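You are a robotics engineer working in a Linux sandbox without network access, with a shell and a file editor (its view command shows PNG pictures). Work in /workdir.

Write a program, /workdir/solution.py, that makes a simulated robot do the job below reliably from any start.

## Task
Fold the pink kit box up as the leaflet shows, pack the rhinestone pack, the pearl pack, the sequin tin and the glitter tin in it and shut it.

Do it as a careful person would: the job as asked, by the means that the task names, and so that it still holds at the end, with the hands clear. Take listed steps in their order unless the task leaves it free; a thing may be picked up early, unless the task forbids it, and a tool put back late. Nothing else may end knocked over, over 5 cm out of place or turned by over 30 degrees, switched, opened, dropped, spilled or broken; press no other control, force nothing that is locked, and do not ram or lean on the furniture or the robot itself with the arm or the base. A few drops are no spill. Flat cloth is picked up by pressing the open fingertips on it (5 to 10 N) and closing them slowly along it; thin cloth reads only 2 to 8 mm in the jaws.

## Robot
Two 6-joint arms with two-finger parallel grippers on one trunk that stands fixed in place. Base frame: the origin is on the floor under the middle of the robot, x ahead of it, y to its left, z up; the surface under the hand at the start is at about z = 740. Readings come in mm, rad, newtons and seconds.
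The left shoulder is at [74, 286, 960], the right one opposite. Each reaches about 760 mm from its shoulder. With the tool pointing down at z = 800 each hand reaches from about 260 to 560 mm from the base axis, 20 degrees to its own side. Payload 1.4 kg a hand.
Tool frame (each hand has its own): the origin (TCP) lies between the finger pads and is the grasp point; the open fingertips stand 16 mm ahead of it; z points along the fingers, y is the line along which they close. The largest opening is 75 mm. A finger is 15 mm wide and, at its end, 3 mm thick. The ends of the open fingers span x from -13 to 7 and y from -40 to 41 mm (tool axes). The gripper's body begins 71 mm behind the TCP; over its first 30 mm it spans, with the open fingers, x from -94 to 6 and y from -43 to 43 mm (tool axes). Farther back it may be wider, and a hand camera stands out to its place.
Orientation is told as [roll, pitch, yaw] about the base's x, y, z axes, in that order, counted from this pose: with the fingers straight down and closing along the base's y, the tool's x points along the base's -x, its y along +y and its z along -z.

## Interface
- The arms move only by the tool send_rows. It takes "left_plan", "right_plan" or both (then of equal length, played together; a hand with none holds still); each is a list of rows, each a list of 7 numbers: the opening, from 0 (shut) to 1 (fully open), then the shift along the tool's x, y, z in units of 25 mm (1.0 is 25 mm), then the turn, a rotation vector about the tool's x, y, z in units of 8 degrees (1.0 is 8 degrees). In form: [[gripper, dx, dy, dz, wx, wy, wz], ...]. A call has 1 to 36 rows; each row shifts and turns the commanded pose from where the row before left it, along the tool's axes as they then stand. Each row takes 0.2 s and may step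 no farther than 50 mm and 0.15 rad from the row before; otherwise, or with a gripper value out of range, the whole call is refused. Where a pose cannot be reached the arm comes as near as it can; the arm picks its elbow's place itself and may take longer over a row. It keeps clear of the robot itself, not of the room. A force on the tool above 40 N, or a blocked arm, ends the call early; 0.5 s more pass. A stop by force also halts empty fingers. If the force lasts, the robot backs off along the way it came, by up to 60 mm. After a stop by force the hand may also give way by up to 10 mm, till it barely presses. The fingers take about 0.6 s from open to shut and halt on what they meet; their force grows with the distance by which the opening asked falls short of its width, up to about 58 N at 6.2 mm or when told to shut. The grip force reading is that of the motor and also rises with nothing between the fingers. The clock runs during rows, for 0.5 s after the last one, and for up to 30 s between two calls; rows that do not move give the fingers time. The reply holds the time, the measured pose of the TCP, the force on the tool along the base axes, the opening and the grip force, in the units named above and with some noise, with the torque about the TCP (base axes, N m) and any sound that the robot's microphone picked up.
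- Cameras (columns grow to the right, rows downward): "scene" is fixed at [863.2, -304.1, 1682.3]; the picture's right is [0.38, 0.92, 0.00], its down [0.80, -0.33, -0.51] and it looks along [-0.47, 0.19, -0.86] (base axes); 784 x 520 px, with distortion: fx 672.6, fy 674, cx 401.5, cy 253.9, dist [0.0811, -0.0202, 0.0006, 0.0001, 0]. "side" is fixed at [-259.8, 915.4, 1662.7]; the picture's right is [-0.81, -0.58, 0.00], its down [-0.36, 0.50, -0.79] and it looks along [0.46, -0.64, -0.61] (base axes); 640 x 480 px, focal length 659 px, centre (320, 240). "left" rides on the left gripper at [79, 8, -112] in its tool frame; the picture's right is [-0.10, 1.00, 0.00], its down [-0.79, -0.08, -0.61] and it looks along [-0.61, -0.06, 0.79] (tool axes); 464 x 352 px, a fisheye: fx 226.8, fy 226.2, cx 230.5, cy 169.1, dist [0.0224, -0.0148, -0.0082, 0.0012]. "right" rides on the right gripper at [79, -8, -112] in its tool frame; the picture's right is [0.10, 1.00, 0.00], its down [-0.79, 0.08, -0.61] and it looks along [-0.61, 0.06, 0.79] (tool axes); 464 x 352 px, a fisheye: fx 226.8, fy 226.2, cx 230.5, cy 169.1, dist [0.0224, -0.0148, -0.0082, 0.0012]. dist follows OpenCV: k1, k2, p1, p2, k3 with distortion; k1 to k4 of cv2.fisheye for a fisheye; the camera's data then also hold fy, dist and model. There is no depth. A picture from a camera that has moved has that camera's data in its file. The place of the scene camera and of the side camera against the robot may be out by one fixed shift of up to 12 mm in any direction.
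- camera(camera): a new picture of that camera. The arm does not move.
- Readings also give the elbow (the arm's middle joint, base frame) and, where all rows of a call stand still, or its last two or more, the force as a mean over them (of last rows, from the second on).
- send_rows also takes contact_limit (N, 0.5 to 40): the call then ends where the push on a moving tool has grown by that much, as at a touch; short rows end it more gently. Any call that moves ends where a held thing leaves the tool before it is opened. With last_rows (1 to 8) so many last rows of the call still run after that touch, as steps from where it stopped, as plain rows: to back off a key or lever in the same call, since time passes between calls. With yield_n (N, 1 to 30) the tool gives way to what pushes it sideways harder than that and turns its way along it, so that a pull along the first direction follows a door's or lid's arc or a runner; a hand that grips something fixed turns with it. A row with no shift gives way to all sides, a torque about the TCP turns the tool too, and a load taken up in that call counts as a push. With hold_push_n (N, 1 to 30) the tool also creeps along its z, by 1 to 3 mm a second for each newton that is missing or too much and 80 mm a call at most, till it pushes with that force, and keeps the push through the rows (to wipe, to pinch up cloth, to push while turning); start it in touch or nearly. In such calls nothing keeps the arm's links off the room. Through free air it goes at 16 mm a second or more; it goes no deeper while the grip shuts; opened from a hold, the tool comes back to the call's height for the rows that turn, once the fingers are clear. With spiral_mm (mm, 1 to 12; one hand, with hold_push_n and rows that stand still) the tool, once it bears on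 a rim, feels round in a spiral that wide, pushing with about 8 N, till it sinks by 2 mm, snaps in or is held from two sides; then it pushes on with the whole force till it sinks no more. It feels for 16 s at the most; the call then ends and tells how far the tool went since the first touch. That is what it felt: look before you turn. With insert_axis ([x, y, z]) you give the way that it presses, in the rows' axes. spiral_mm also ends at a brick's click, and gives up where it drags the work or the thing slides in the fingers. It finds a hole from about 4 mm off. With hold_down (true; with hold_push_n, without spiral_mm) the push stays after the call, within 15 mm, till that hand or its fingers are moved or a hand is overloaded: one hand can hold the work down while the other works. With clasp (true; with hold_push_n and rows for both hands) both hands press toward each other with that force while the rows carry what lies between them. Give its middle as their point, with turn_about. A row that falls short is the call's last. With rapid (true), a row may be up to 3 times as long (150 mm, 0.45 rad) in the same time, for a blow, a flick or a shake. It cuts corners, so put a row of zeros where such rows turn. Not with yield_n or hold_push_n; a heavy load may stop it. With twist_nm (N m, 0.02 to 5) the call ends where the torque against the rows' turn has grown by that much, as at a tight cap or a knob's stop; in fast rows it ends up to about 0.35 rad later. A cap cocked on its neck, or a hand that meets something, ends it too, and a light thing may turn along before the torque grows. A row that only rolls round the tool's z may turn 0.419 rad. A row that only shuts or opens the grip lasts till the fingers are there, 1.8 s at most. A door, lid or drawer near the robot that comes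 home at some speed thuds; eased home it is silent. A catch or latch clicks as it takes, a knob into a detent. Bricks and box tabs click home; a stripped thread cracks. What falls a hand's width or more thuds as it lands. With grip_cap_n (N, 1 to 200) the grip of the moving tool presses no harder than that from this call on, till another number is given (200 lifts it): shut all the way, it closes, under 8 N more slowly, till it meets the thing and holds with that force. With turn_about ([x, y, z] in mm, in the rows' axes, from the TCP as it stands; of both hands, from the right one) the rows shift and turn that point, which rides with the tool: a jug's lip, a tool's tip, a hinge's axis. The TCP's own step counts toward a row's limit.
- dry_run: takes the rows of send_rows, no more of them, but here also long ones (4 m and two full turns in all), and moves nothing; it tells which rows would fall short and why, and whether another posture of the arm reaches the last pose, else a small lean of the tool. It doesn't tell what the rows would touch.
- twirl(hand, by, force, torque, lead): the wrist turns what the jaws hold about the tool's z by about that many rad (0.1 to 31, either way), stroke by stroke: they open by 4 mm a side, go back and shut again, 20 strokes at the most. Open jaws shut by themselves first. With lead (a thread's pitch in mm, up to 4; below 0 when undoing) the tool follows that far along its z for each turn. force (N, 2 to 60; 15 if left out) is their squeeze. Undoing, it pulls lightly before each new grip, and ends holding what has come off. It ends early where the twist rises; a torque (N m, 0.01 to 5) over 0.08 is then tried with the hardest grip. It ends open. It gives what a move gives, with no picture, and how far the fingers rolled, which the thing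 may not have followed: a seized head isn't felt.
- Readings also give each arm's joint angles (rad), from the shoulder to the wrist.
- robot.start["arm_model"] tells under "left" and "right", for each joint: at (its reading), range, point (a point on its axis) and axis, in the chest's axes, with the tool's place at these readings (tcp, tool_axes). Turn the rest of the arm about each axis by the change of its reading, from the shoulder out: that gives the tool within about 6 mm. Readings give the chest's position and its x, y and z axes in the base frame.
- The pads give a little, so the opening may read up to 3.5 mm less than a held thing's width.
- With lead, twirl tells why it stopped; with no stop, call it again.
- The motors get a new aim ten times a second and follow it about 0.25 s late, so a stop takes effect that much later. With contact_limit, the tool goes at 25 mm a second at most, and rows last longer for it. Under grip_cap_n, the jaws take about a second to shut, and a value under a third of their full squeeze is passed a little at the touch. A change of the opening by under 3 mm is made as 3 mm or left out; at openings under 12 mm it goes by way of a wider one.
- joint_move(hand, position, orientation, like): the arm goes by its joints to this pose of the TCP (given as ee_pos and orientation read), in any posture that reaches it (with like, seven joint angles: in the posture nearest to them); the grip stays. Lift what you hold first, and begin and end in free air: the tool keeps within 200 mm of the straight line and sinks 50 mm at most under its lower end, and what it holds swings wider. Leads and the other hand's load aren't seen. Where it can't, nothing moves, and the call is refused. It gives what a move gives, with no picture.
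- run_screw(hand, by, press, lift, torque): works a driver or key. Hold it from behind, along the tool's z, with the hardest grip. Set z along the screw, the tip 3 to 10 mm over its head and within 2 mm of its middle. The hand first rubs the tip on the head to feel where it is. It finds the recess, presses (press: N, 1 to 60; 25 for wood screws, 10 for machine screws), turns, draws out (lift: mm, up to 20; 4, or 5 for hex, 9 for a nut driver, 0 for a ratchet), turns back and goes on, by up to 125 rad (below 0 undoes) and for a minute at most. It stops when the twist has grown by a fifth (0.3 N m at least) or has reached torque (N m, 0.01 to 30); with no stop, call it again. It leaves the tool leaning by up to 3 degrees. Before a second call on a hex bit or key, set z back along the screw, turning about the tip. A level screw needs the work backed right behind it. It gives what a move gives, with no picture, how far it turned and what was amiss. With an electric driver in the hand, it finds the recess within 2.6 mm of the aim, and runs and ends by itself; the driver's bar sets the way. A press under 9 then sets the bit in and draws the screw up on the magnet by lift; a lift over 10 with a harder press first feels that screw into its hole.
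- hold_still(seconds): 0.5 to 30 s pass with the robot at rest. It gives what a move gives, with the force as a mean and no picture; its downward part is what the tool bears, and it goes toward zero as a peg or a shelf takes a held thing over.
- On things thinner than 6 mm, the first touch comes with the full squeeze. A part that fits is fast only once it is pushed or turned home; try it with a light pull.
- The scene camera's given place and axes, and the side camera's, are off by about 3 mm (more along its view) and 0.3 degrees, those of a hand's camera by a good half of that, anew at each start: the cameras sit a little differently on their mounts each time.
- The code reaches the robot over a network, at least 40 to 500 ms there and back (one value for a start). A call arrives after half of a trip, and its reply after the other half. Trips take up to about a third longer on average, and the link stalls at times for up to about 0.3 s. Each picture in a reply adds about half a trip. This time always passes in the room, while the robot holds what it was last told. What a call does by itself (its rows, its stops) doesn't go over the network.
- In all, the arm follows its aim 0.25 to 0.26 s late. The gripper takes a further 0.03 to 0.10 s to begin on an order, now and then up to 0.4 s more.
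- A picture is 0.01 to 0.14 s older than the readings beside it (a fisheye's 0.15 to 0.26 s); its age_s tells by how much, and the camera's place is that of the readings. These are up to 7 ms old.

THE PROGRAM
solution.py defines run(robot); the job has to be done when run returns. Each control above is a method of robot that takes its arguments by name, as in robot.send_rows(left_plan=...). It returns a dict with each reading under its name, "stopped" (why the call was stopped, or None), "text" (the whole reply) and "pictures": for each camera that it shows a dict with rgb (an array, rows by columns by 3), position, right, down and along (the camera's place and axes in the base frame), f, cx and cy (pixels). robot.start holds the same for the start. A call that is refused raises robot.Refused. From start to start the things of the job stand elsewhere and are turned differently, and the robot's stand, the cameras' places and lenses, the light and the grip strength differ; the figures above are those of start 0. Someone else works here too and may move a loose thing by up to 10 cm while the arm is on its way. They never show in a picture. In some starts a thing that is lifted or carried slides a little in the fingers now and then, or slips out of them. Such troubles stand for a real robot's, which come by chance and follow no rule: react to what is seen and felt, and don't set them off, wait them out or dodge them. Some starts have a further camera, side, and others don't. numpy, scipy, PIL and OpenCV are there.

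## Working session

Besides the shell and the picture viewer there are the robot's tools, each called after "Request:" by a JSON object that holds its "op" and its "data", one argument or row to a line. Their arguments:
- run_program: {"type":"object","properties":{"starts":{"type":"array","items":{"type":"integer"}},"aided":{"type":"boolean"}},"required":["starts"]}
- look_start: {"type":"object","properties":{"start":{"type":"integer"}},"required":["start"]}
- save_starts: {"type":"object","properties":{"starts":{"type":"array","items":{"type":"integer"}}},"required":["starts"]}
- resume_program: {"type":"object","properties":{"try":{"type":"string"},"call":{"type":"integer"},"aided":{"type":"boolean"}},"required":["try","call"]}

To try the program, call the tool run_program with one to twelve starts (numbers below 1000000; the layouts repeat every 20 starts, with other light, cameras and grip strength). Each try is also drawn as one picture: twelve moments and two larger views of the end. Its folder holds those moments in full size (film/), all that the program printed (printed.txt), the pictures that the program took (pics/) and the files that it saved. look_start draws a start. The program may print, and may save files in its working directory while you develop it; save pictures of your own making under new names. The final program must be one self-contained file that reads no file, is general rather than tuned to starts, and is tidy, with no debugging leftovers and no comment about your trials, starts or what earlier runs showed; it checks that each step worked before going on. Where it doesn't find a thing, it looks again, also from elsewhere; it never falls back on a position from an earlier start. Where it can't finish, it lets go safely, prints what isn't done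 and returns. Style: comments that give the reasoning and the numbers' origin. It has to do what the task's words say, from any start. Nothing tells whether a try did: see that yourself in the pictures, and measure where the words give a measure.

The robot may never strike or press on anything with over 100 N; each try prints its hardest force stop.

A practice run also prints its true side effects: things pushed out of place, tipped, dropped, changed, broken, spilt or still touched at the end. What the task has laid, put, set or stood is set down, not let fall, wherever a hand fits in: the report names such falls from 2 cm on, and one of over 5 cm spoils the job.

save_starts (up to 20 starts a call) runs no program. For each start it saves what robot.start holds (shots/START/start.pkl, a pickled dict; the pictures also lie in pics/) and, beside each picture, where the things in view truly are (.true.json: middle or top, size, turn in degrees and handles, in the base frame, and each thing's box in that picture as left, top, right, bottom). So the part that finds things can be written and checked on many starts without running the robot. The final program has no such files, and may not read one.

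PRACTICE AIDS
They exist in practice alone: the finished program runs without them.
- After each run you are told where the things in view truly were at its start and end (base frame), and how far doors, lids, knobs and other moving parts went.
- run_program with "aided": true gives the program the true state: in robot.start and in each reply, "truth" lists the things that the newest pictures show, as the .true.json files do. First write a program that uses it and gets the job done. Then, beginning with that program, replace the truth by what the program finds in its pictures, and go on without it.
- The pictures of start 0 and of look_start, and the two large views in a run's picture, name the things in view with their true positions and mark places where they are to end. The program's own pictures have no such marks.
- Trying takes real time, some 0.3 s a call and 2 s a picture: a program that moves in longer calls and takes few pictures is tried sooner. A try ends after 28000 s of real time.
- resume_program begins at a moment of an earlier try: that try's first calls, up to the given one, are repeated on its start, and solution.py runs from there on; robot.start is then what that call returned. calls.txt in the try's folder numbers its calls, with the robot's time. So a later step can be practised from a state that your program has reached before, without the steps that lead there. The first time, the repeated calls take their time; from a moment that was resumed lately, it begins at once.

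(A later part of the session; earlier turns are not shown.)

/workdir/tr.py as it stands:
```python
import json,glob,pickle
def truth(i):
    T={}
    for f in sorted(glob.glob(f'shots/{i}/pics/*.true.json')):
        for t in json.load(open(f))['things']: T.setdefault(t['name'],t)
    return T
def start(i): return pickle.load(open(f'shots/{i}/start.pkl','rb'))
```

```bash
cd /workdir; cat src/06_find.py; cat t2.py
```

```text
# ---------------------------------------------------------------- finding things

LEVEL = 750.5  # the middle of the card where it lies on the board: table 740, board 9, half of 3
BOARD = np.array([170, 440])  # half the board's sides


def hue_saturation_value(rgb):
    return np.moveaxis(cv2.cvtColor(rgb.astype("f4") / 255, cv2.COLOR_RGB2HSV), -1, 0)


def is_board(rgb):
    hue, saturation, _ = hue_saturation_value(rgb)
    return (np.abs(hue - 180) < 26) & (saturation > 0.15)


def search(views, outlines, evidence, around, reach, yaws, cell=4):
    """The level pose near a point at which these outlines best cover the evidence, with none round them."""
    rim = 6  # cells
    k = math.ceil((max(np.linalg.norm(p, axis=1).max() for p in outlines) * 1.2) / cell) + rim
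    m = math.ceil(reach / cell)
    y, x = grid(*[cell * np.arange(-k - m, k + m + 1)] * 2)
    around = np.r_[around[:2], LEVEL]
    points, side = around + np.column_stack([x, y, 0 * x]), 2 * (k + m) + 1
    maps = [(evidence(view.colours(view.project(points).reshape(side, side, 2)))
             * view.sees(points).reshape(side, side)).astype("f4") for view in views]
    best = -np.inf, None
    for yaw in yaws:
        score = 0
        for view, found in zip(views, maps):
            eye, shape = view.T[:3, 3] - around, np.zeros((2 * k + 1,) * 2, "f4")
            for p in (outline @ rot(Z, yaw).T for outline in outlines):
                p = eye + (p - eye) * (eye[2] / np.maximum(eye[2] - p[:, 2:], 20))  # as it shows on the plane
                cv2.fillPoly(shape, [np.int32((p[:, :2] / cell + k) * 16)], 1.0, shift=4)
            ring = cv2.dilate(shape, np.ones((2 * rim + 1,) * 2)) - shape
            score = score + cv2.matchTemplate(found, shape / shape.sum() - ring / ring.sum(), cv2.TM_CCORR)
        if score.max() > best[0]:
            j, i = np.unravel_index(score.argmax(), score.shape)
            best = score.max(), pose(rot(Z, yaw), around + cell * np.array([i - m, j - m, 0]))
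    return best[1]


def search_box(views, box, reach, turn):
    """The box, folded as it is believed to be, moved to where the views show card of that shape."""
    outlines = list(Box(np.eye(4), box.angles).outlines().values())
    yaws = heading(box.T[:3, 0]) + np.arange(-turn, turn + 1, 3)
    return Box(search(views, outlines, lambda rgb: is_card(rgb) - 1.0 * is_board(rgb), box.T[:3, 3], reach, yaws), box.angles)


def search_board(views, box):
    """The pose of the board under the blank, with its axes running like the blank's."""
    outline = np.array([[-1, -1, 0], [1, -1, 0], [1, 1, 0], [-1, 1, 0]]) * np.r_[BOARD, 0]
    T = box.T
    for reach, turns, cell in ((200, np.arange(-30, 31, 2), 6), (12, np.arange(-2, 2.1, 0.5), 2.5)):
        T = search(views, [outline], lambda rgb: 2.0 * is_board(rgb) + is_card(rgb) - 1, T[:3, 3], reach,
                   heading(T[:3, 0]) + turns, cell)
    return T


class Thing:
    """A pack or a tin, 18 mm high. T is the pose of its middle; once it is packed it rides with the box."""

    WAYS = np.array([polar(1, angle) for angle in range(0, 360, 15)])

    def __init__(self, name, half, hues, least_saturation):
        self.name, self.half, self.hues, self.least_saturation = name, np.array(half), hues, least_saturation
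        self.round = half[0] == half[1]
        self.rim = self.half * (self.WAYS if self.round else self.WAYS / np.abs(self.WAYS).max(1, keepdims=True))
        self.corners = np.array([[x, y, z] for x, y in self.rim for z in (-9, 9)])
        self.T = self.in_box = None

    def room(self, middles, radii):
        """How far these balls stay from it."""
        p = np.abs(app(inv(self.T), middles))
        beside = (np.hypot(p[..., 0], p[..., 1]) - self.half[0] if self.round
                  else np.linalg.norm(np.maximum(p[..., :2] - self.half, 0), axis=-1))
        return (np.hypot(np.maximum(beside, 0), np.maximum(p[..., 2] - 9, 0)) - radii).min(-1)

    def patch(self, view, board, level):
        """The patch of its colour and about its size, on or near the board: area, outline and place."""
        hue, saturation, value = hue_saturation_value(view.smooth)
        teal = hue[is_board(view.smooth)]
        # Green and blue lie next to the board's teal, which shifts with the light.
        other = np.abs(hue - (np.median(teal) if len(teal) > 3000 else 180)) > 19
        mask = (hue > self.hues[0]) & (hue < self.hues[1]) & other & (saturation > self.least_saturation) & (value > 0.08)
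        mask = cv2.morphologyEx(np.uint8(mask), cv2.MORPH_OPEN, np.ones((2, 2)))
        mask = cv2.morphologyEx(mask, cv2.MORPH_CLOSE, np.ones((5, 5)))  # across the print
        patches = []
        for contour in cv2.findContours(mask, cv2.RETR_EXTERNAL, cv2.CHAIN_APPROX_NONE)[0]:
            area, outline = cv2.contourArea(contour), contour[:, 0].astype(float)
            if area > 60:
                middle = view.on_plane(outline.mean(0), level)[0]
                expected = cv2.contourArea(cv2.convexHull(view.project(middle + self.corners).astype("f4")))
                if 0.3 * expected < area < 1.9 * expected and (np.abs(app(inv(board), middle)[:2]) < BOARD + [110, 190]).all():
                    patches.append((area, outline, middle))
        return max(patches, key=lambda patch: patch[0], default=None)

    def find(self, views, board, box, level=LEVEL + 6.5):
        """Fits its pose to its outline in these views. Returns whether any of them shows it."""
        sights = [(view, *patch) for view in views if (patch := self.patch(view, board, level))]
        if not sights:
            return False
        middle = max(sights, key=lambda sight: sight[1])[3]
        sights = [(view, (outline @ self.WAYS.T).max(0)) for view, _, outline, at in sights if np.linalg.norm(at - middle) < 45]

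        def placed(x):
            return pose(expm([x[4], x[5], 0]) @ spin(2, x[3]), middle + x[:3])

        def misfit(x, shown):
            corners = app(placed(x), self.corners)
            reaches = [(view.project(corners) @ self.WAYS.T).max(0) - reach for view, reach in sights]
            return np.r_[np.concatenate(reaches) * shown / 2, x[2] / 6, x[4:] / 0.15]

        def solve(x, shown):
            return least_squares(misfit, x, args=(shown,), loss="soft_l1", f_scale=0.7, x_scale=[5, 5, 5, 0.2, 0.2, 0.2], max_nfev=25)

        x = min((solve([0, 0, 0, yaw, 0, 0], 1) for yaw in ([0] if self.round else np.radians([0, 45, 90, 135]))), key=lambda fit: fit.cost).x
        corners, frames = app(placed(x), self.corners), list(box.frames().values())
        shown = [view.sees(corners, frames)[(view.project(corners) @ self.WAYS.T).argmax(0)] for view, _ in sights]
        self.T = placed(solve(x, 0.1 + 0.9 * np.concatenate(shown)).x)
        return True


def kit():
    return [Thing("rhinestone pack", (21, 30), (248, 322), 0.3),  # purple
            Thing("pearl pack", (21, 30), (85, 165), 0.25),  # green
            Thing("sequin tin", (22.5, 22.5), (200, 245), 0.42),  # blue
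            Thing("glitter tin", (22.5, 22.5), (24, 64), 0.5)]  # gold


import glob,sys,time
exec(''.join(open(f).read() for f in sorted(glob.glob('src/0[0-6]*.py'))))
from tr import *
np.set_printoptions(precision=1,suppress=True,linewidth=200)
for i in range(20):
    t0=time.time();s=start(i);T=truth(i);arms=[Arm(s,h) for h in('left','right')];balls=[np.concatenate(x) for x in zip(*[a.balls(a.q,75) for a in arms])]
    out=[]
    for cams in(['scene','side'],['scene']):
        views=[View(s['pictures'][c],balls) for c in cams]
        box=search_box(views,Box(shift([400,100,LEVEL])),300,90);box,share=fit_box(box,views,[],30,(12,6,3,2));board=search_board(views,box)
        b=T['pink kit box'];B=pose(rot(Z,b['yaw']),b['centre'][:2]+[750.5]);M=B@inv(box.T);bd=T['teal project board']
        o=f"{box.T[:2,3]-B[:2,3]} {heading(box.T[:3,0])-b['yaw']:.1f} sh {share:.2f} bd {(M@board)[:2,3]-bd['centre'][:2]} "
        for t in kit():
            ok=t.find(views,board,box);e=(M@t.T)[:3,3]-T[t.name]['centre'] if ok and t.name in T else None
            o+=' --' if e is None else ' %.0f/%.0f'%(np.hypot(*e[:2]),e[2])+('' if t.round else '/%.0f'%((heading((M@t.T)[:3,0])-T[t.name]['yaw']+90)%180-90))
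        out.append(o)
    print(i,' | '.join(out))
print(time.time()-t0)
```

```bash
cd /workdir; cat dev.py dev2.py
```

```text
import pickle
np.set_printoptions(precision=1,suppress=True,linewidth=200)
def lean(x_heading,toward=0,by=0):
    """Tool axes: x points to x_heading, then the fingers are leaned so that they point toward that heading."""
    x_heading,toward,by=np.broadcast_arrays(*(np.radians(np.asarray(v,float)) for v in(x_heading,toward,by)))
    return spin(2,toward)@spin(1,-by)@spin(2,x_heading-toward+math.pi)@DOWN
def grid(*axes): return [g.ravel() for g in np.meshgrid(*axes,indexing='ij')]
def tip_at(R,p,t=TIP): return pose(R,np.asarray(p,float)-R@np.asarray(t,float))
NA=len(ARM_BALLS)
def apart(p,r,p2,r2):
    d=np.sqrt(np.maximum((p**2).sum(-1)[...,:,None]+(p2**2).sum(-1)[...,None,:]-2*p@np.swapaxes(p2,-1,-2),0))
    return (d-r[:,None]-r2).min((-1,-2))
class Rig:
    def __init__(s,robot):
        s.robot=robot;st=robot.start;s.L=Arm(st,'left');s.R=Arm(st,'right');s.arms={'left':s.L,'right':s.R};s.log=[];s.r=robot.start;s.calls=0
    def other(s,a): return s.R if a is s.L else s.L
    def room(s,a,q,width):
        p,r=a.balls(q,width)
        bar=np.hypot(np.maximum(p[...,0]-162,0),np.maximum(p[...,2]-860,0))-r
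        sh=np.hypot(p[...,0]-70,p[...,1]-a.side*295)-r-55
        b=app(inv(s.B0),p);leaf=(175-b[...,0])*.9+(b[...,2]+10)*.42-r
        floor=np.where(r>9,p[...,2]-r-752,99)
        return np.minimum(np.minimum(bar[...,7:].min(-1),sh[...,8:].min(-1)),np.minimum(leaf.min(-1),floor.min(-1)))
    def mutual(s,a,q,w,qo,wo):
        o=s.other(a);return np.minimum(apart(*a.balls(q,w),*o.balls(qo,wo)),apart(*[x[...,:NA+4,:] if x.ndim>1 else x[:NA+4] for x in a.balls(q,w,True)+o.balls(qo,wo,True)]))
    def choose(s,a,G,cost,width,others=None,wo=75,tag=''):
        """G: candidates x waypoints."""
        q,spare=a.ik(G);spare=spare.min(1);ok=np.flatnonzero(spare>.08)
        if not len(ok): raise Failed('no reach '+tag)
        c=s.room(a,q[ok],width).min(1);cost=np.broadcast_to(cost,spare.shape)
        if others is not None:
            for qo in others: c=np.minimum(c,s.mutual(a,q[ok],width,qo,wo).min(1))
        score=cost[ok]+np.maximum(0,.3-spare[ok])*60+np.maximum(0,25-c)*.6+np.maximum(0,8-c)*10;i=np.argmin(score)
        print('   choose',tag,a.hand,len(ok),'clear',round(c[i]),'spare',round(spare[ok[i]],2),'cost',round(cost[ok[i]]))
        if c[i]<0: raise Failed('no room '+tag)
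        return ok[i],q[ok[i]]
    def play(s,**k):
        while True:
            arms=[a for a in s.arms.values() if a.queue]
            if not arms: return s.r
            n=min(36,max(len(a.queue) for a in arms))
            r=s.robot.send_rows(**{a.hand+'_plan':a.rows(n) for a in arms},**k);s.r=r;s.calls+=1
            for a in s.arms.values(): a.read(r)
            bad=[x for x in r if 'out of reach' in x]
            snd=[l for l in r['text'].split('\n') if not l.startswith(('left','right','chest','clock','stops so far'))]
            snd=[l for l in snd if not l.startswith('stopped')]
            if snd: print('TEXT',snd)
            if any(w in r['text'] for w in('click','sound','heard','thud','micro')): print('HEARD',[l for l in r['text'].split('\n') if any(w in l for w in('click','sound','heard','thud','micro'))])
            s.log.append(('move',{a.hand:(a.motors.copy(),a.q_sent.copy(),a.q_command.copy(),a.way.copy(),a.force,a.width,r[a.hand+'_torque']) for a in arms},r['clock']))
            if r['stopped'] or bad:
                print('STOP',str(r['stopped'])[:75],[(x[:5],r[x][:90]) for x in bad])
                for a in s.arms.values(): a.rebase();a.lost=True
                if bad: raise Failed('short')
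    def go(s,a,G=None,step=30,push=None,grip=None,rows=1,**k): a.to(G,step,push,grip,rows);return s.play(**k)
    def travel(s,a,G,g=None,floor=815):
        """Up, over and down to G."""
        o=s.other(a);A=a.goal;best=None
        def low(T): p,r=a.balls(a.ik(T)[0],75);return (p[:,2]-r).min()
        for extra,aside in((0,0),(30,0),(0,60),(0,130),(60,60),(60,130),(0,200)):
            try:
                up=[shift(Z*max(0,floor+extra-low(T)))@T for T in(A,G)]
                q1,q2=a.ik(up[0])[0],a.ik(up[1])[0];mid=(q1+q2)/2;mid[0]+=a.sign[0]*a.side*aside/400
                for _ in range(12):
                    p,r=a.balls(mid,75)
                    if (p[:,2]-r).min()>floor+extra: break
                    mid[1]-=.04
                over=a.swing(q1,mid)+a.swing(mid,q2)
                path=(a.line(A,up[0],25) if up[0][2,3]>A[2,3] else[]),over,(a.line(up[1],G,20) if up[1][2,3]>G[2,3] else[])
            except Failed: continue
            Q=np.array(over);w=max(a.width,g or 0);c=min(s.room(a,Q,w).min(),s.mutual(a,Q,w,o.q,o.width).min())
            if best is None or c>best[0]+3: best=c,path
            if c>15: break
        if best is None or best[0]<0: raise Failed(f'no way {best and best[0]}')
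        a.trim=np.zeros(6)
        for part,grip in zip(best[1],(None,g,None)):
            if part: a.add(part,np.zeros(3),grip)
        return s.play()
    def park(s,a,g=None): return s.travel(a,pose(lean(180+a.side*10,a.side*10,10),[330,a.side*(380 if a.side<0 else 450),900]),g)
    def pic(s,c,tag=''):
        r=s.robot.camera(camera=c);s.calls+=1;s.truth={t['name'].replace('pink kit box','').strip():t for t in r.get('truth',[])}
        s.log.append(('pic',c,tag,r['pictures'][c],{h:(a.q.copy(),a.pose,a.width,a.motors.copy(),a.way.copy()) for h,a in s.arms.items()},s.truth));return Cam(r['pictures'][c])
    def wait(s,t):
        s.r=s.robot.hold_still(seconds=t);s.calls+=1
        for a in s.arms.values(): a.read(s.r)
        if 'click' in s.r['text'] or 'sound' in s.r['text']: print('HEARD',s.r['text'][:200])
    def peek(s,c,tag=''):
        s.pic(c,tag);T=s.truth;b=T.get('')
        if b: s.B=pose(rot(Z,b['yaw']),b['centre'][:2]+[750.5])
        s.box=Box(s.B,(s.box.angles if hasattr(s,'box') else {})|{k:t['now'] for k,t in T.items() if 'now' in t})
    def view(s,c,tag=''):
        s.pic(c,tag);v=View(s.log[-1][3],[np.concatenate(x) for x in zip(*[a.balls(a.q,a.width) for a in s.arms.values()])])
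        if c in s.arms: a=s.arms[c];v.T=a.pose@inv(a.nominal(a.motors))@v.T
        return v
    def look(s,c,name=None,guess=None):
        v=s.view(c,'look');box,_,_=fit_box(s.box if guess is None else s.box.folded({name:guess}),[v],{name:15} if name else{},10,(14,8,4))
        if name: box=box.folded({name:best_angle(box,[v],name,np.arange(0,125,1.5))})
        s.box,share,sd=fit_box(box,[v],{name:4} if name else{},4,(5,3,2));b=s.truth.get('')
        print(f'[{share:.2f}',(s.box.T[:2,3]-b['centre'][:2]) if b else'',f"{s.box.angles[name]-s.truth[name]['now']:+.1f}" if name in s.truth else'',end='] ')
        if name in s.truth: s.box=s.box.folded({name:s.truth[name]['now']})
    def tell(s,tag,c='scene'):
        s.peek(c,tag);T=s.truth;b=T.get('')
        print(tag,'(%d %d %d)'%(*b['centre'][:2],b['yaw'])+(' tilt %d'%b['tilt'] if b['tilt'] else '') if b else None,' '.join(''.join(w[0] for w in k.split())+'=%.1f'%t['now'] for k,t in T.items() if 'now' in t and abs(t['now'])>=1))
    def where(s,a,t=TIP):
        print('   ',a.hand[0],'tip',app(inv(s.B)@a.pose,t),'goal',app(inv(s.B)@a.goal,t),'F',a.force,'w',a.width)
    def mark(s,name):
        d={k:v for k,v in s.__dict__.items() if k not in('robot','log','r','L','R','arms','truth','box')};d['boxstate']=(s.box.T,s.box.angles)
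        pickle.dump(dict(rig=d,arms={h:a.__dict__ for h,a in s.arms.items()}),open(f'ck_{name}.pkl','wb'));print('MARK',name,s.calls)
    def save(s): pickle.dump(s.log,open('log.pkl','wb'))
def restore(c,robot=None):
    D=Rig.__new__(Rig);D.__dict__.update(c['rig']);D.robot=robot;D.log=[];D.arms={}
    for h,d in c['arms'].items(): a=Arm.__new__(Arm);a.__dict__=dict(queue=[],push=np.zeros(3),trim=np.zeros(6),touch=TIP,q_sent=d['q_goal'])|d;D.arms[h]=a;a.grip=a.grip*75 if 'queue' not in d else a.grip
    if hasattr(D,'boxstate'): D.box=Box(*D.boxstate)
    D.L,D.R=D.arms['left'],D.arms['right'];return D
def resume(robot):
    import base64
    D=restore(pickle.loads(base64.b64decode(CK)),robot)
    return D
def truth_box(T):
    t=[x for x in T if x['name']=='pink kit box'][0];return pose(rot(Z,t['yaw']),t['centre'][:2]+[750.5])
def shot(D,a,c,ranges=(22,12,6,3,2)):
    m=inv(a.nominal(a.motors))@c.T;f=flat_fit(c,D.B,a.pose@m,ranges)
    if f and f['res']<.4 and f['n']>60 and gap(f['T'],a.pose@m)[0]<45: a.shots.append((a.motors.copy(),a.way.copy(),*weight(f,m)));return a.calibrate()
def cal_all(D):
    rng=np.random.default_rng(0);B=D.B
    for a in(D.L,D.R): print(shot(D,a,Cam(D.robot.start['pictures'][a.hand]),(35,22,12,6,3,2)));a.rebase()
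    for a,o in((D.R,D.L),(D.L,D.R)):
        D.park(o);n=0
        while len(a.shots)<11 and n<3000:
            n+=1;h=150 if len(a.shots)<3 else rng.uniform(50,110);p=app(B,[rng.uniform(-130,130),rng.uniform(-150,200 if a.side>0 else 100),h]);az=heading(p-a.foot)
            G=pose(lean(az+180+rng.uniform(-80,80),az+rng.uniform(-70,70),rng.uniform(0,45)),p);q,sp=a.ik(G)
            if sp<.2 or min(D.room(a,q,75),D.mutual(a,q,75,o.q,75))<40: continue
            try: D.travel(a,G,floor=790)
            except Failed: continue
            D.go(a);e=shot(D,a,D.pic(a.hand,'cal'))
        print(a.hand,'cal',e)
def rate(D,a,G,cost,width,boxes,but=(),push=0):
    """Scores candidates x waypoints."""
    q,spare=a.ik(G);spare=spare.min(1);ok=np.flatnonzero(spare>.08)
    q=q[ok];room=D.room(a,q,width).min(1) if len(ok) else np.zeros(0);p,r=a.balls(q+a.give(q,-push*Z),width,True)
    if len(ok): room=np.minimum(room,(np.hypot(np.maximum(p[...,0]-162,0),np.maximum(p[...,2]-860,0))-r)[...,7:].min((1,2))-5)
    p,r=a.balls(q,width)
    card=np.min([b.room(p,r,but).min(1) for b in boxes],0) if len(ok) else room
    sc=cost[ok]+np.maximum(0,.3-spare[ok])*60+np.maximum(0,20-room)*.5+np.maximum(0,6-room)*10+np.maximum(0,8-card)*2+np.maximum(0,1-card)*20
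    o=np.argsort(sc);o=o[(room[o]>0)&(card[o]>-1)]
    return ok[o],q[o],sc[o]
def holders(D,a,pts,pcost,boxes,panel='base'):
    T=boxes[0].frames()[panel];az=heading(app(T,[*pts[0],0])-a.foot)
    xh,tw,by,k=grid(np.arange(-90,91,30),np.arange(-90,91,30),[0,12,24,36,48],np.arange(len(pts)));m=(by>0)|(tw==0);xh,tw,by,k=xh[m],tw[m],by[m],k[m]
    R=lean(az+180+xh,az+tw,by);P=app(T,np.c_[np.array(pts),np.full(len(pts),1.5)])[k]
    corners=np.array([[x,y,16] for x in(-10,5) for y in(-3,3)]);c=corners@np.swapaxes(R,1,2);wt=np.exp(-(c[...,2]-c[...,2].min(1,keepdims=True))*2);low=(c*wt[...,None]).sum(1)/wt.sum(1)[:,None]
    G=np.stack([pose(R,P-low+Z*z) for z in(60,0)],1);i,q,sc=rate(D,a,G,np.array(pcost)[k]+by*.15+(by/20)**2+abs(xh)*.01,0,boxes)
    return G[i],q,sc,np.c_[np.array(pts)[k],xh,tw,by][i]
def pair(D,opts):
    """opts: per arm (pusher G,q,score,info,width, holder G,q,score,info)."""
    best=None
    for a,(G,q,sc,info,w),(HG,hq,hsc,hinfo) in opts:
        o=D.other(a);hq=hq[:400,-1]
        for i in range(min(len(sc),14)):
            if not len(hq) or best and sc[i]+hsc[0]>best[0]: break
            c=np.min([D.mutual(o,hq,0,qq,w) for qq in q[i]],0);tot=sc[i]+hsc[:400]+np.maximum(0,30-c)*.4+np.maximum(0,10-c)*10;j=np.argmin(tot)
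            if c[j]>0 and(best is None or tot[j]<best[0]): best=tot[j],a,G[i],HG[j],info[i],hinfo[j],c[j]
    if best is None: raise Failed('no pair')
    print('   choose',best[1].hand,'pushes',best[4],'hold',best[5],'clear',round(best[6]),'score',round(best[0],1));return best[1:4]+(best[4],)
def pad_pose(F,y,flip,psi,tilt,w,x,z):
    """Pad's tip at (x,y,z) of the crease frame, facing the crease."""
    R=spin(1,-np.radians(tilt))@spin(0,np.radians(psi))@lean(90*flip);sg=np.sign(R[...,0,1]);cx=np.where(np.abs(psi)<1,-2.5,np.where(R[...,2,0]<0,5,-10))
    t=np.stack(np.broadcast_arrays(cx,sg*w/2,16.),-1)
    return F@pose(R,np.stack(np.broadcast_arrays(x,y,z),-1)-(R@t[...,None])[...,0])
def plan_lift(D,name,L,ys,end,pts,pcost,panel='base',w=50):
    F=D.box.crease(name);boxes=[D.box.folded({name:t}) for t in(0,60,end)];opts=[]
    y,flip,psi,tilt=grid(ys,[1,-1],[0,-10,10,-20,20,-30,30],[-6,-12])
    r=L-13;way=[(L+4,40),(L+4,-1.5)]+[(r*math.cos(t),r*math.sin(t)) for t in np.radians([50,end])]
    G=np.stack([pad_pose(F,y,flip,psi,tilt,w,x,z) for x,z in way],1)
    for a in(D.L,D.R):
        i,q,sc=rate(D,a,G,abs(psi)*.25+abs(y-ys[0])*.02-tilt*.1,w,[D.box],but=[name])
        if len(i): opts.append((a,(G[i],q,sc,np.c_[y,flip,psi,tilt][i],w),holders(D,D.other(a),pts,pcost,boxes,panel)))
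    return pair(D,opts)
def pinch_pose(F,y,flip,psi,tilt,w,x,z=1.5):
    """The inner pad's tip at (x,y,z) of the crease frame, the other finger outward."""
    R=spin(1,-np.radians(tilt))@spin(0,np.radians(psi))@lean(90*flip);sg=np.sign(lean(90*flip)[...,0,1]);cx=np.where(np.abs(psi)<1,-2.5,np.where(psi*flip<0,5,-10))
    t=np.stack(np.broadcast_arrays(cx,-sg*w/2,16.),-1)
    return F@pose(R,np.stack(np.broadcast_arrays(x,y,z),-1)-(R@t[...,None])[...,0])
def plan_pinch(D,name,L,ys):
    F=D.box.crease(name);best=None
    y,flip,psi,top=grid(ys,[1,-1],[0,-12,12],[40,32,24])
    G=np.stack([pinch_pose(F,y,flip,psi,t+0*top,w,x,z) for t,w,x,z in((-2,75,L-71,1.5),(top,62,-12,3),(top,75,-12,3),(0,75,-15,60))],1)
    for a in(D.L,D.R):
        q=a.ik(G)[0][:,:3];qc=q+a.give(q,-22*Z);sp=np.minimum(qc-a.limits[:,0],a.limits[:,1]-qc).min((1,2))
        i,q,sc=rate(D,a,G,abs(psi)*.5+abs(y-ys[0])*.02+(40-top)*.5+np.maximum(0,.06-sp)*300,75,[D.box],but=[name,PANELS[name][0]])
        if len(i) and(best is None or sc[0]<best[0]): best=sc[0],a,y[i[0]],flip[i[0]],psi[i[0]],top[i[0]]
    if best is None: raise Failed('no pinch '+name)
    print('   choose',name,best[1].hand,best[2:],round(best[0],1));return best[1:]
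def raise_flap(D,name,L,ys,overs=(110,),N=22):
    a,y,flip,psi,top=plan_pinch(D,name,L,ys);D.park(D.other(a));F=D.box.crease(name)
    P=lambda *x:pinch_pose(F,y,flip,psi,*x);inner=lambda w:app(inv(P(0,w,0,0)),app(F,[0,y,0]))
    def wh(tag):
        T=inv(F)@a.pose;i=app(T,inner(a.width));o=app(T,inner(-a.width))
        print('  ',tag,'in',i[::2],'out',o[::2],'F',a.force@F[:3,:3],'w',a.width,'g',D.r[a.hand+'_grasp_force'],end=' ');D.tell('',a.hand);return i[0]
    D.travel(a,P(0,75,L-71,40),75);fails=0
    while D.box.angles[name]<48 and fails<3:
        th=D.box.angles[name];F=D.box.crease(name);ex=L*math.cos(math.radians(th))+1.5*math.sin(math.radians(th));d=min(26,71-ex);t=-2.3 if th<5 else 2
        a.touch=TIP if th<5 else inner(75)
        a.to(P(t,75,-d,8),12,grip=75).to(P(t,75,-d),3,-3*Z).to(push=-N*Z);D.play();wh('pressed')
        w=d+ex-5;D.go(a,P(t,w+1.5,-d+1.5),3,grip=w,rows=3);x=wh('pinched')
        while t<top:
            if D.r[a.hand+'_grasp_force']<9: w=min(w,a.width-.5)-3;x+=1
            t=min(top,t+8);a.touch=inner(w);D.go(a,P(t,w+1,x,1.5+3*math.sin(math.radians(t))),30,grip=w,rows=2);x=wh(round(t))
            if D.box.angles[name]<t-4: fails+=1;break
        a.to(P(t,75,x),20,grip=75,rows=2).to(P(2,75,min(x,-8),8),15,0*Z);D.play();wh('open')
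    if fails==3: return
    F=D.box.crease(name);a.touch=inner(75)
    a.to(P(2,75,-12,8),12).to(P(2,75,-12),3,-3*Z).to(push=-N*Z);D.play()
    for w in(35,25,14): a.touch=inner(w);D.go(a,P(2,w,-12),4,grip=w);wh(w)
    C=lambda t:F@pose(spin(1,-math.radians(t-90)),np.zeros(3))@inv(F)@P(0,0,0,10)
    a.touch=TIP;a.to(P(0,14,-9,10),4,0*Z).to(C(90),4,grip=1,rows=3);D.play();wh('clamped')
    for t in overs:
        D.go(a,C(t),10,-4*Z,grip=1);wh(t);a.to(C(90),10,0*Z).to(grip=40,rows=2);D.play();wh('rest')
    D.go(a,shift(Z*55)@a.goal,15)
def jaws(L,d,th,phi):
    """Opening at which the outer finger touches the flap."""
    t,p=math.radians(th),math.radians(phi);d0=d*math.cos(p)-(1.5+3*math.sin(p))*math.sin(p)
    if th-phi<90: return d0+L*math.cos(t-p)+1.5*math.sin(t-p)
    return (d*math.sin(t)+(1.5+3*math.sin(p))*math.cos(t)+1.5)/math.sin(t-p)
def overfold(D,name,L,plan,peak,N=22,wait=0):
    a,y,flip,psi,top=plan;F=D.box.crease(name)
    P=lambda *x:pinch_pose(F,y,flip,psi,*x);inner=lambda w:app(inv(P(0,w,0,0)),app(F,[0,y,0]))
    def wh(tag):
        T=inv(F)@a.pose;i=app(T,inner(a.width));o=app(T,inner(-a.width))
        print('  ',tag,'in',i[::2],'out',o[::2],'F',a.force@F[:3,:3],'w',a.width,'g',D.r[a.hand+'_grasp_force'],end=' ');D.tell('',a.hand);return i[0]
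    th=D.box.angles[name];d=min(60,71-L*math.cos(math.radians(th))-1.5*math.sin(math.radians(th)))
    D.go(a,P(2,75,-d,60),20,grip=75);a.touch=inner(75)
    a.to(P(2,75,-d,8),12).to(P(2,75,-d),3,-3*Z).to(push=-N*Z);D.play();wh('pressed')
    def phi(t):
        p=2+(32-2)*min(1,(t-th)/max(105-th,25))
        while t-p>90 and d*math.sin(math.radians(p))/math.sin(math.radians(t-p))>40: p-=.5
        return p
    for part in np.array_split(np.linspace(th,peak,13)[1:],3):
        for t in part:
            p=phi(t);w=jaws(L,d,t,p);a.to(P(p,w,-d,1.5+3*math.sin(math.radians(p))),20,grip=w)
        a.touch=inner(w);D.play();wh((round(t),round(p),round(w)))
    if wait: D.robot.hold_still(seconds=wait);D.calls+=1;wh('waited')
    a.to(P(30,75,-d),10,grip=75).to(P(5,75,-d+15,10),10,0*Z).to(P(0,75,-25,60),15);D.play();wh('REST')
def resync(D,a):
    T=a.command;r=D.robot.joint_move(hand=a.hand,position=T[:3,3].tolist(),orientation=Rotation.from_matrix(T[:3,:3]@DOWN).as_euler('xyz').tolist(),like=np.insert(a.q_command,2,0).tolist());D.calls+=1
    for b in D.arms.values(): b.read(r)
    print('   resync',r['stopped'],app(inv(a.goal)@a.pose,TIP)-TIP)
```

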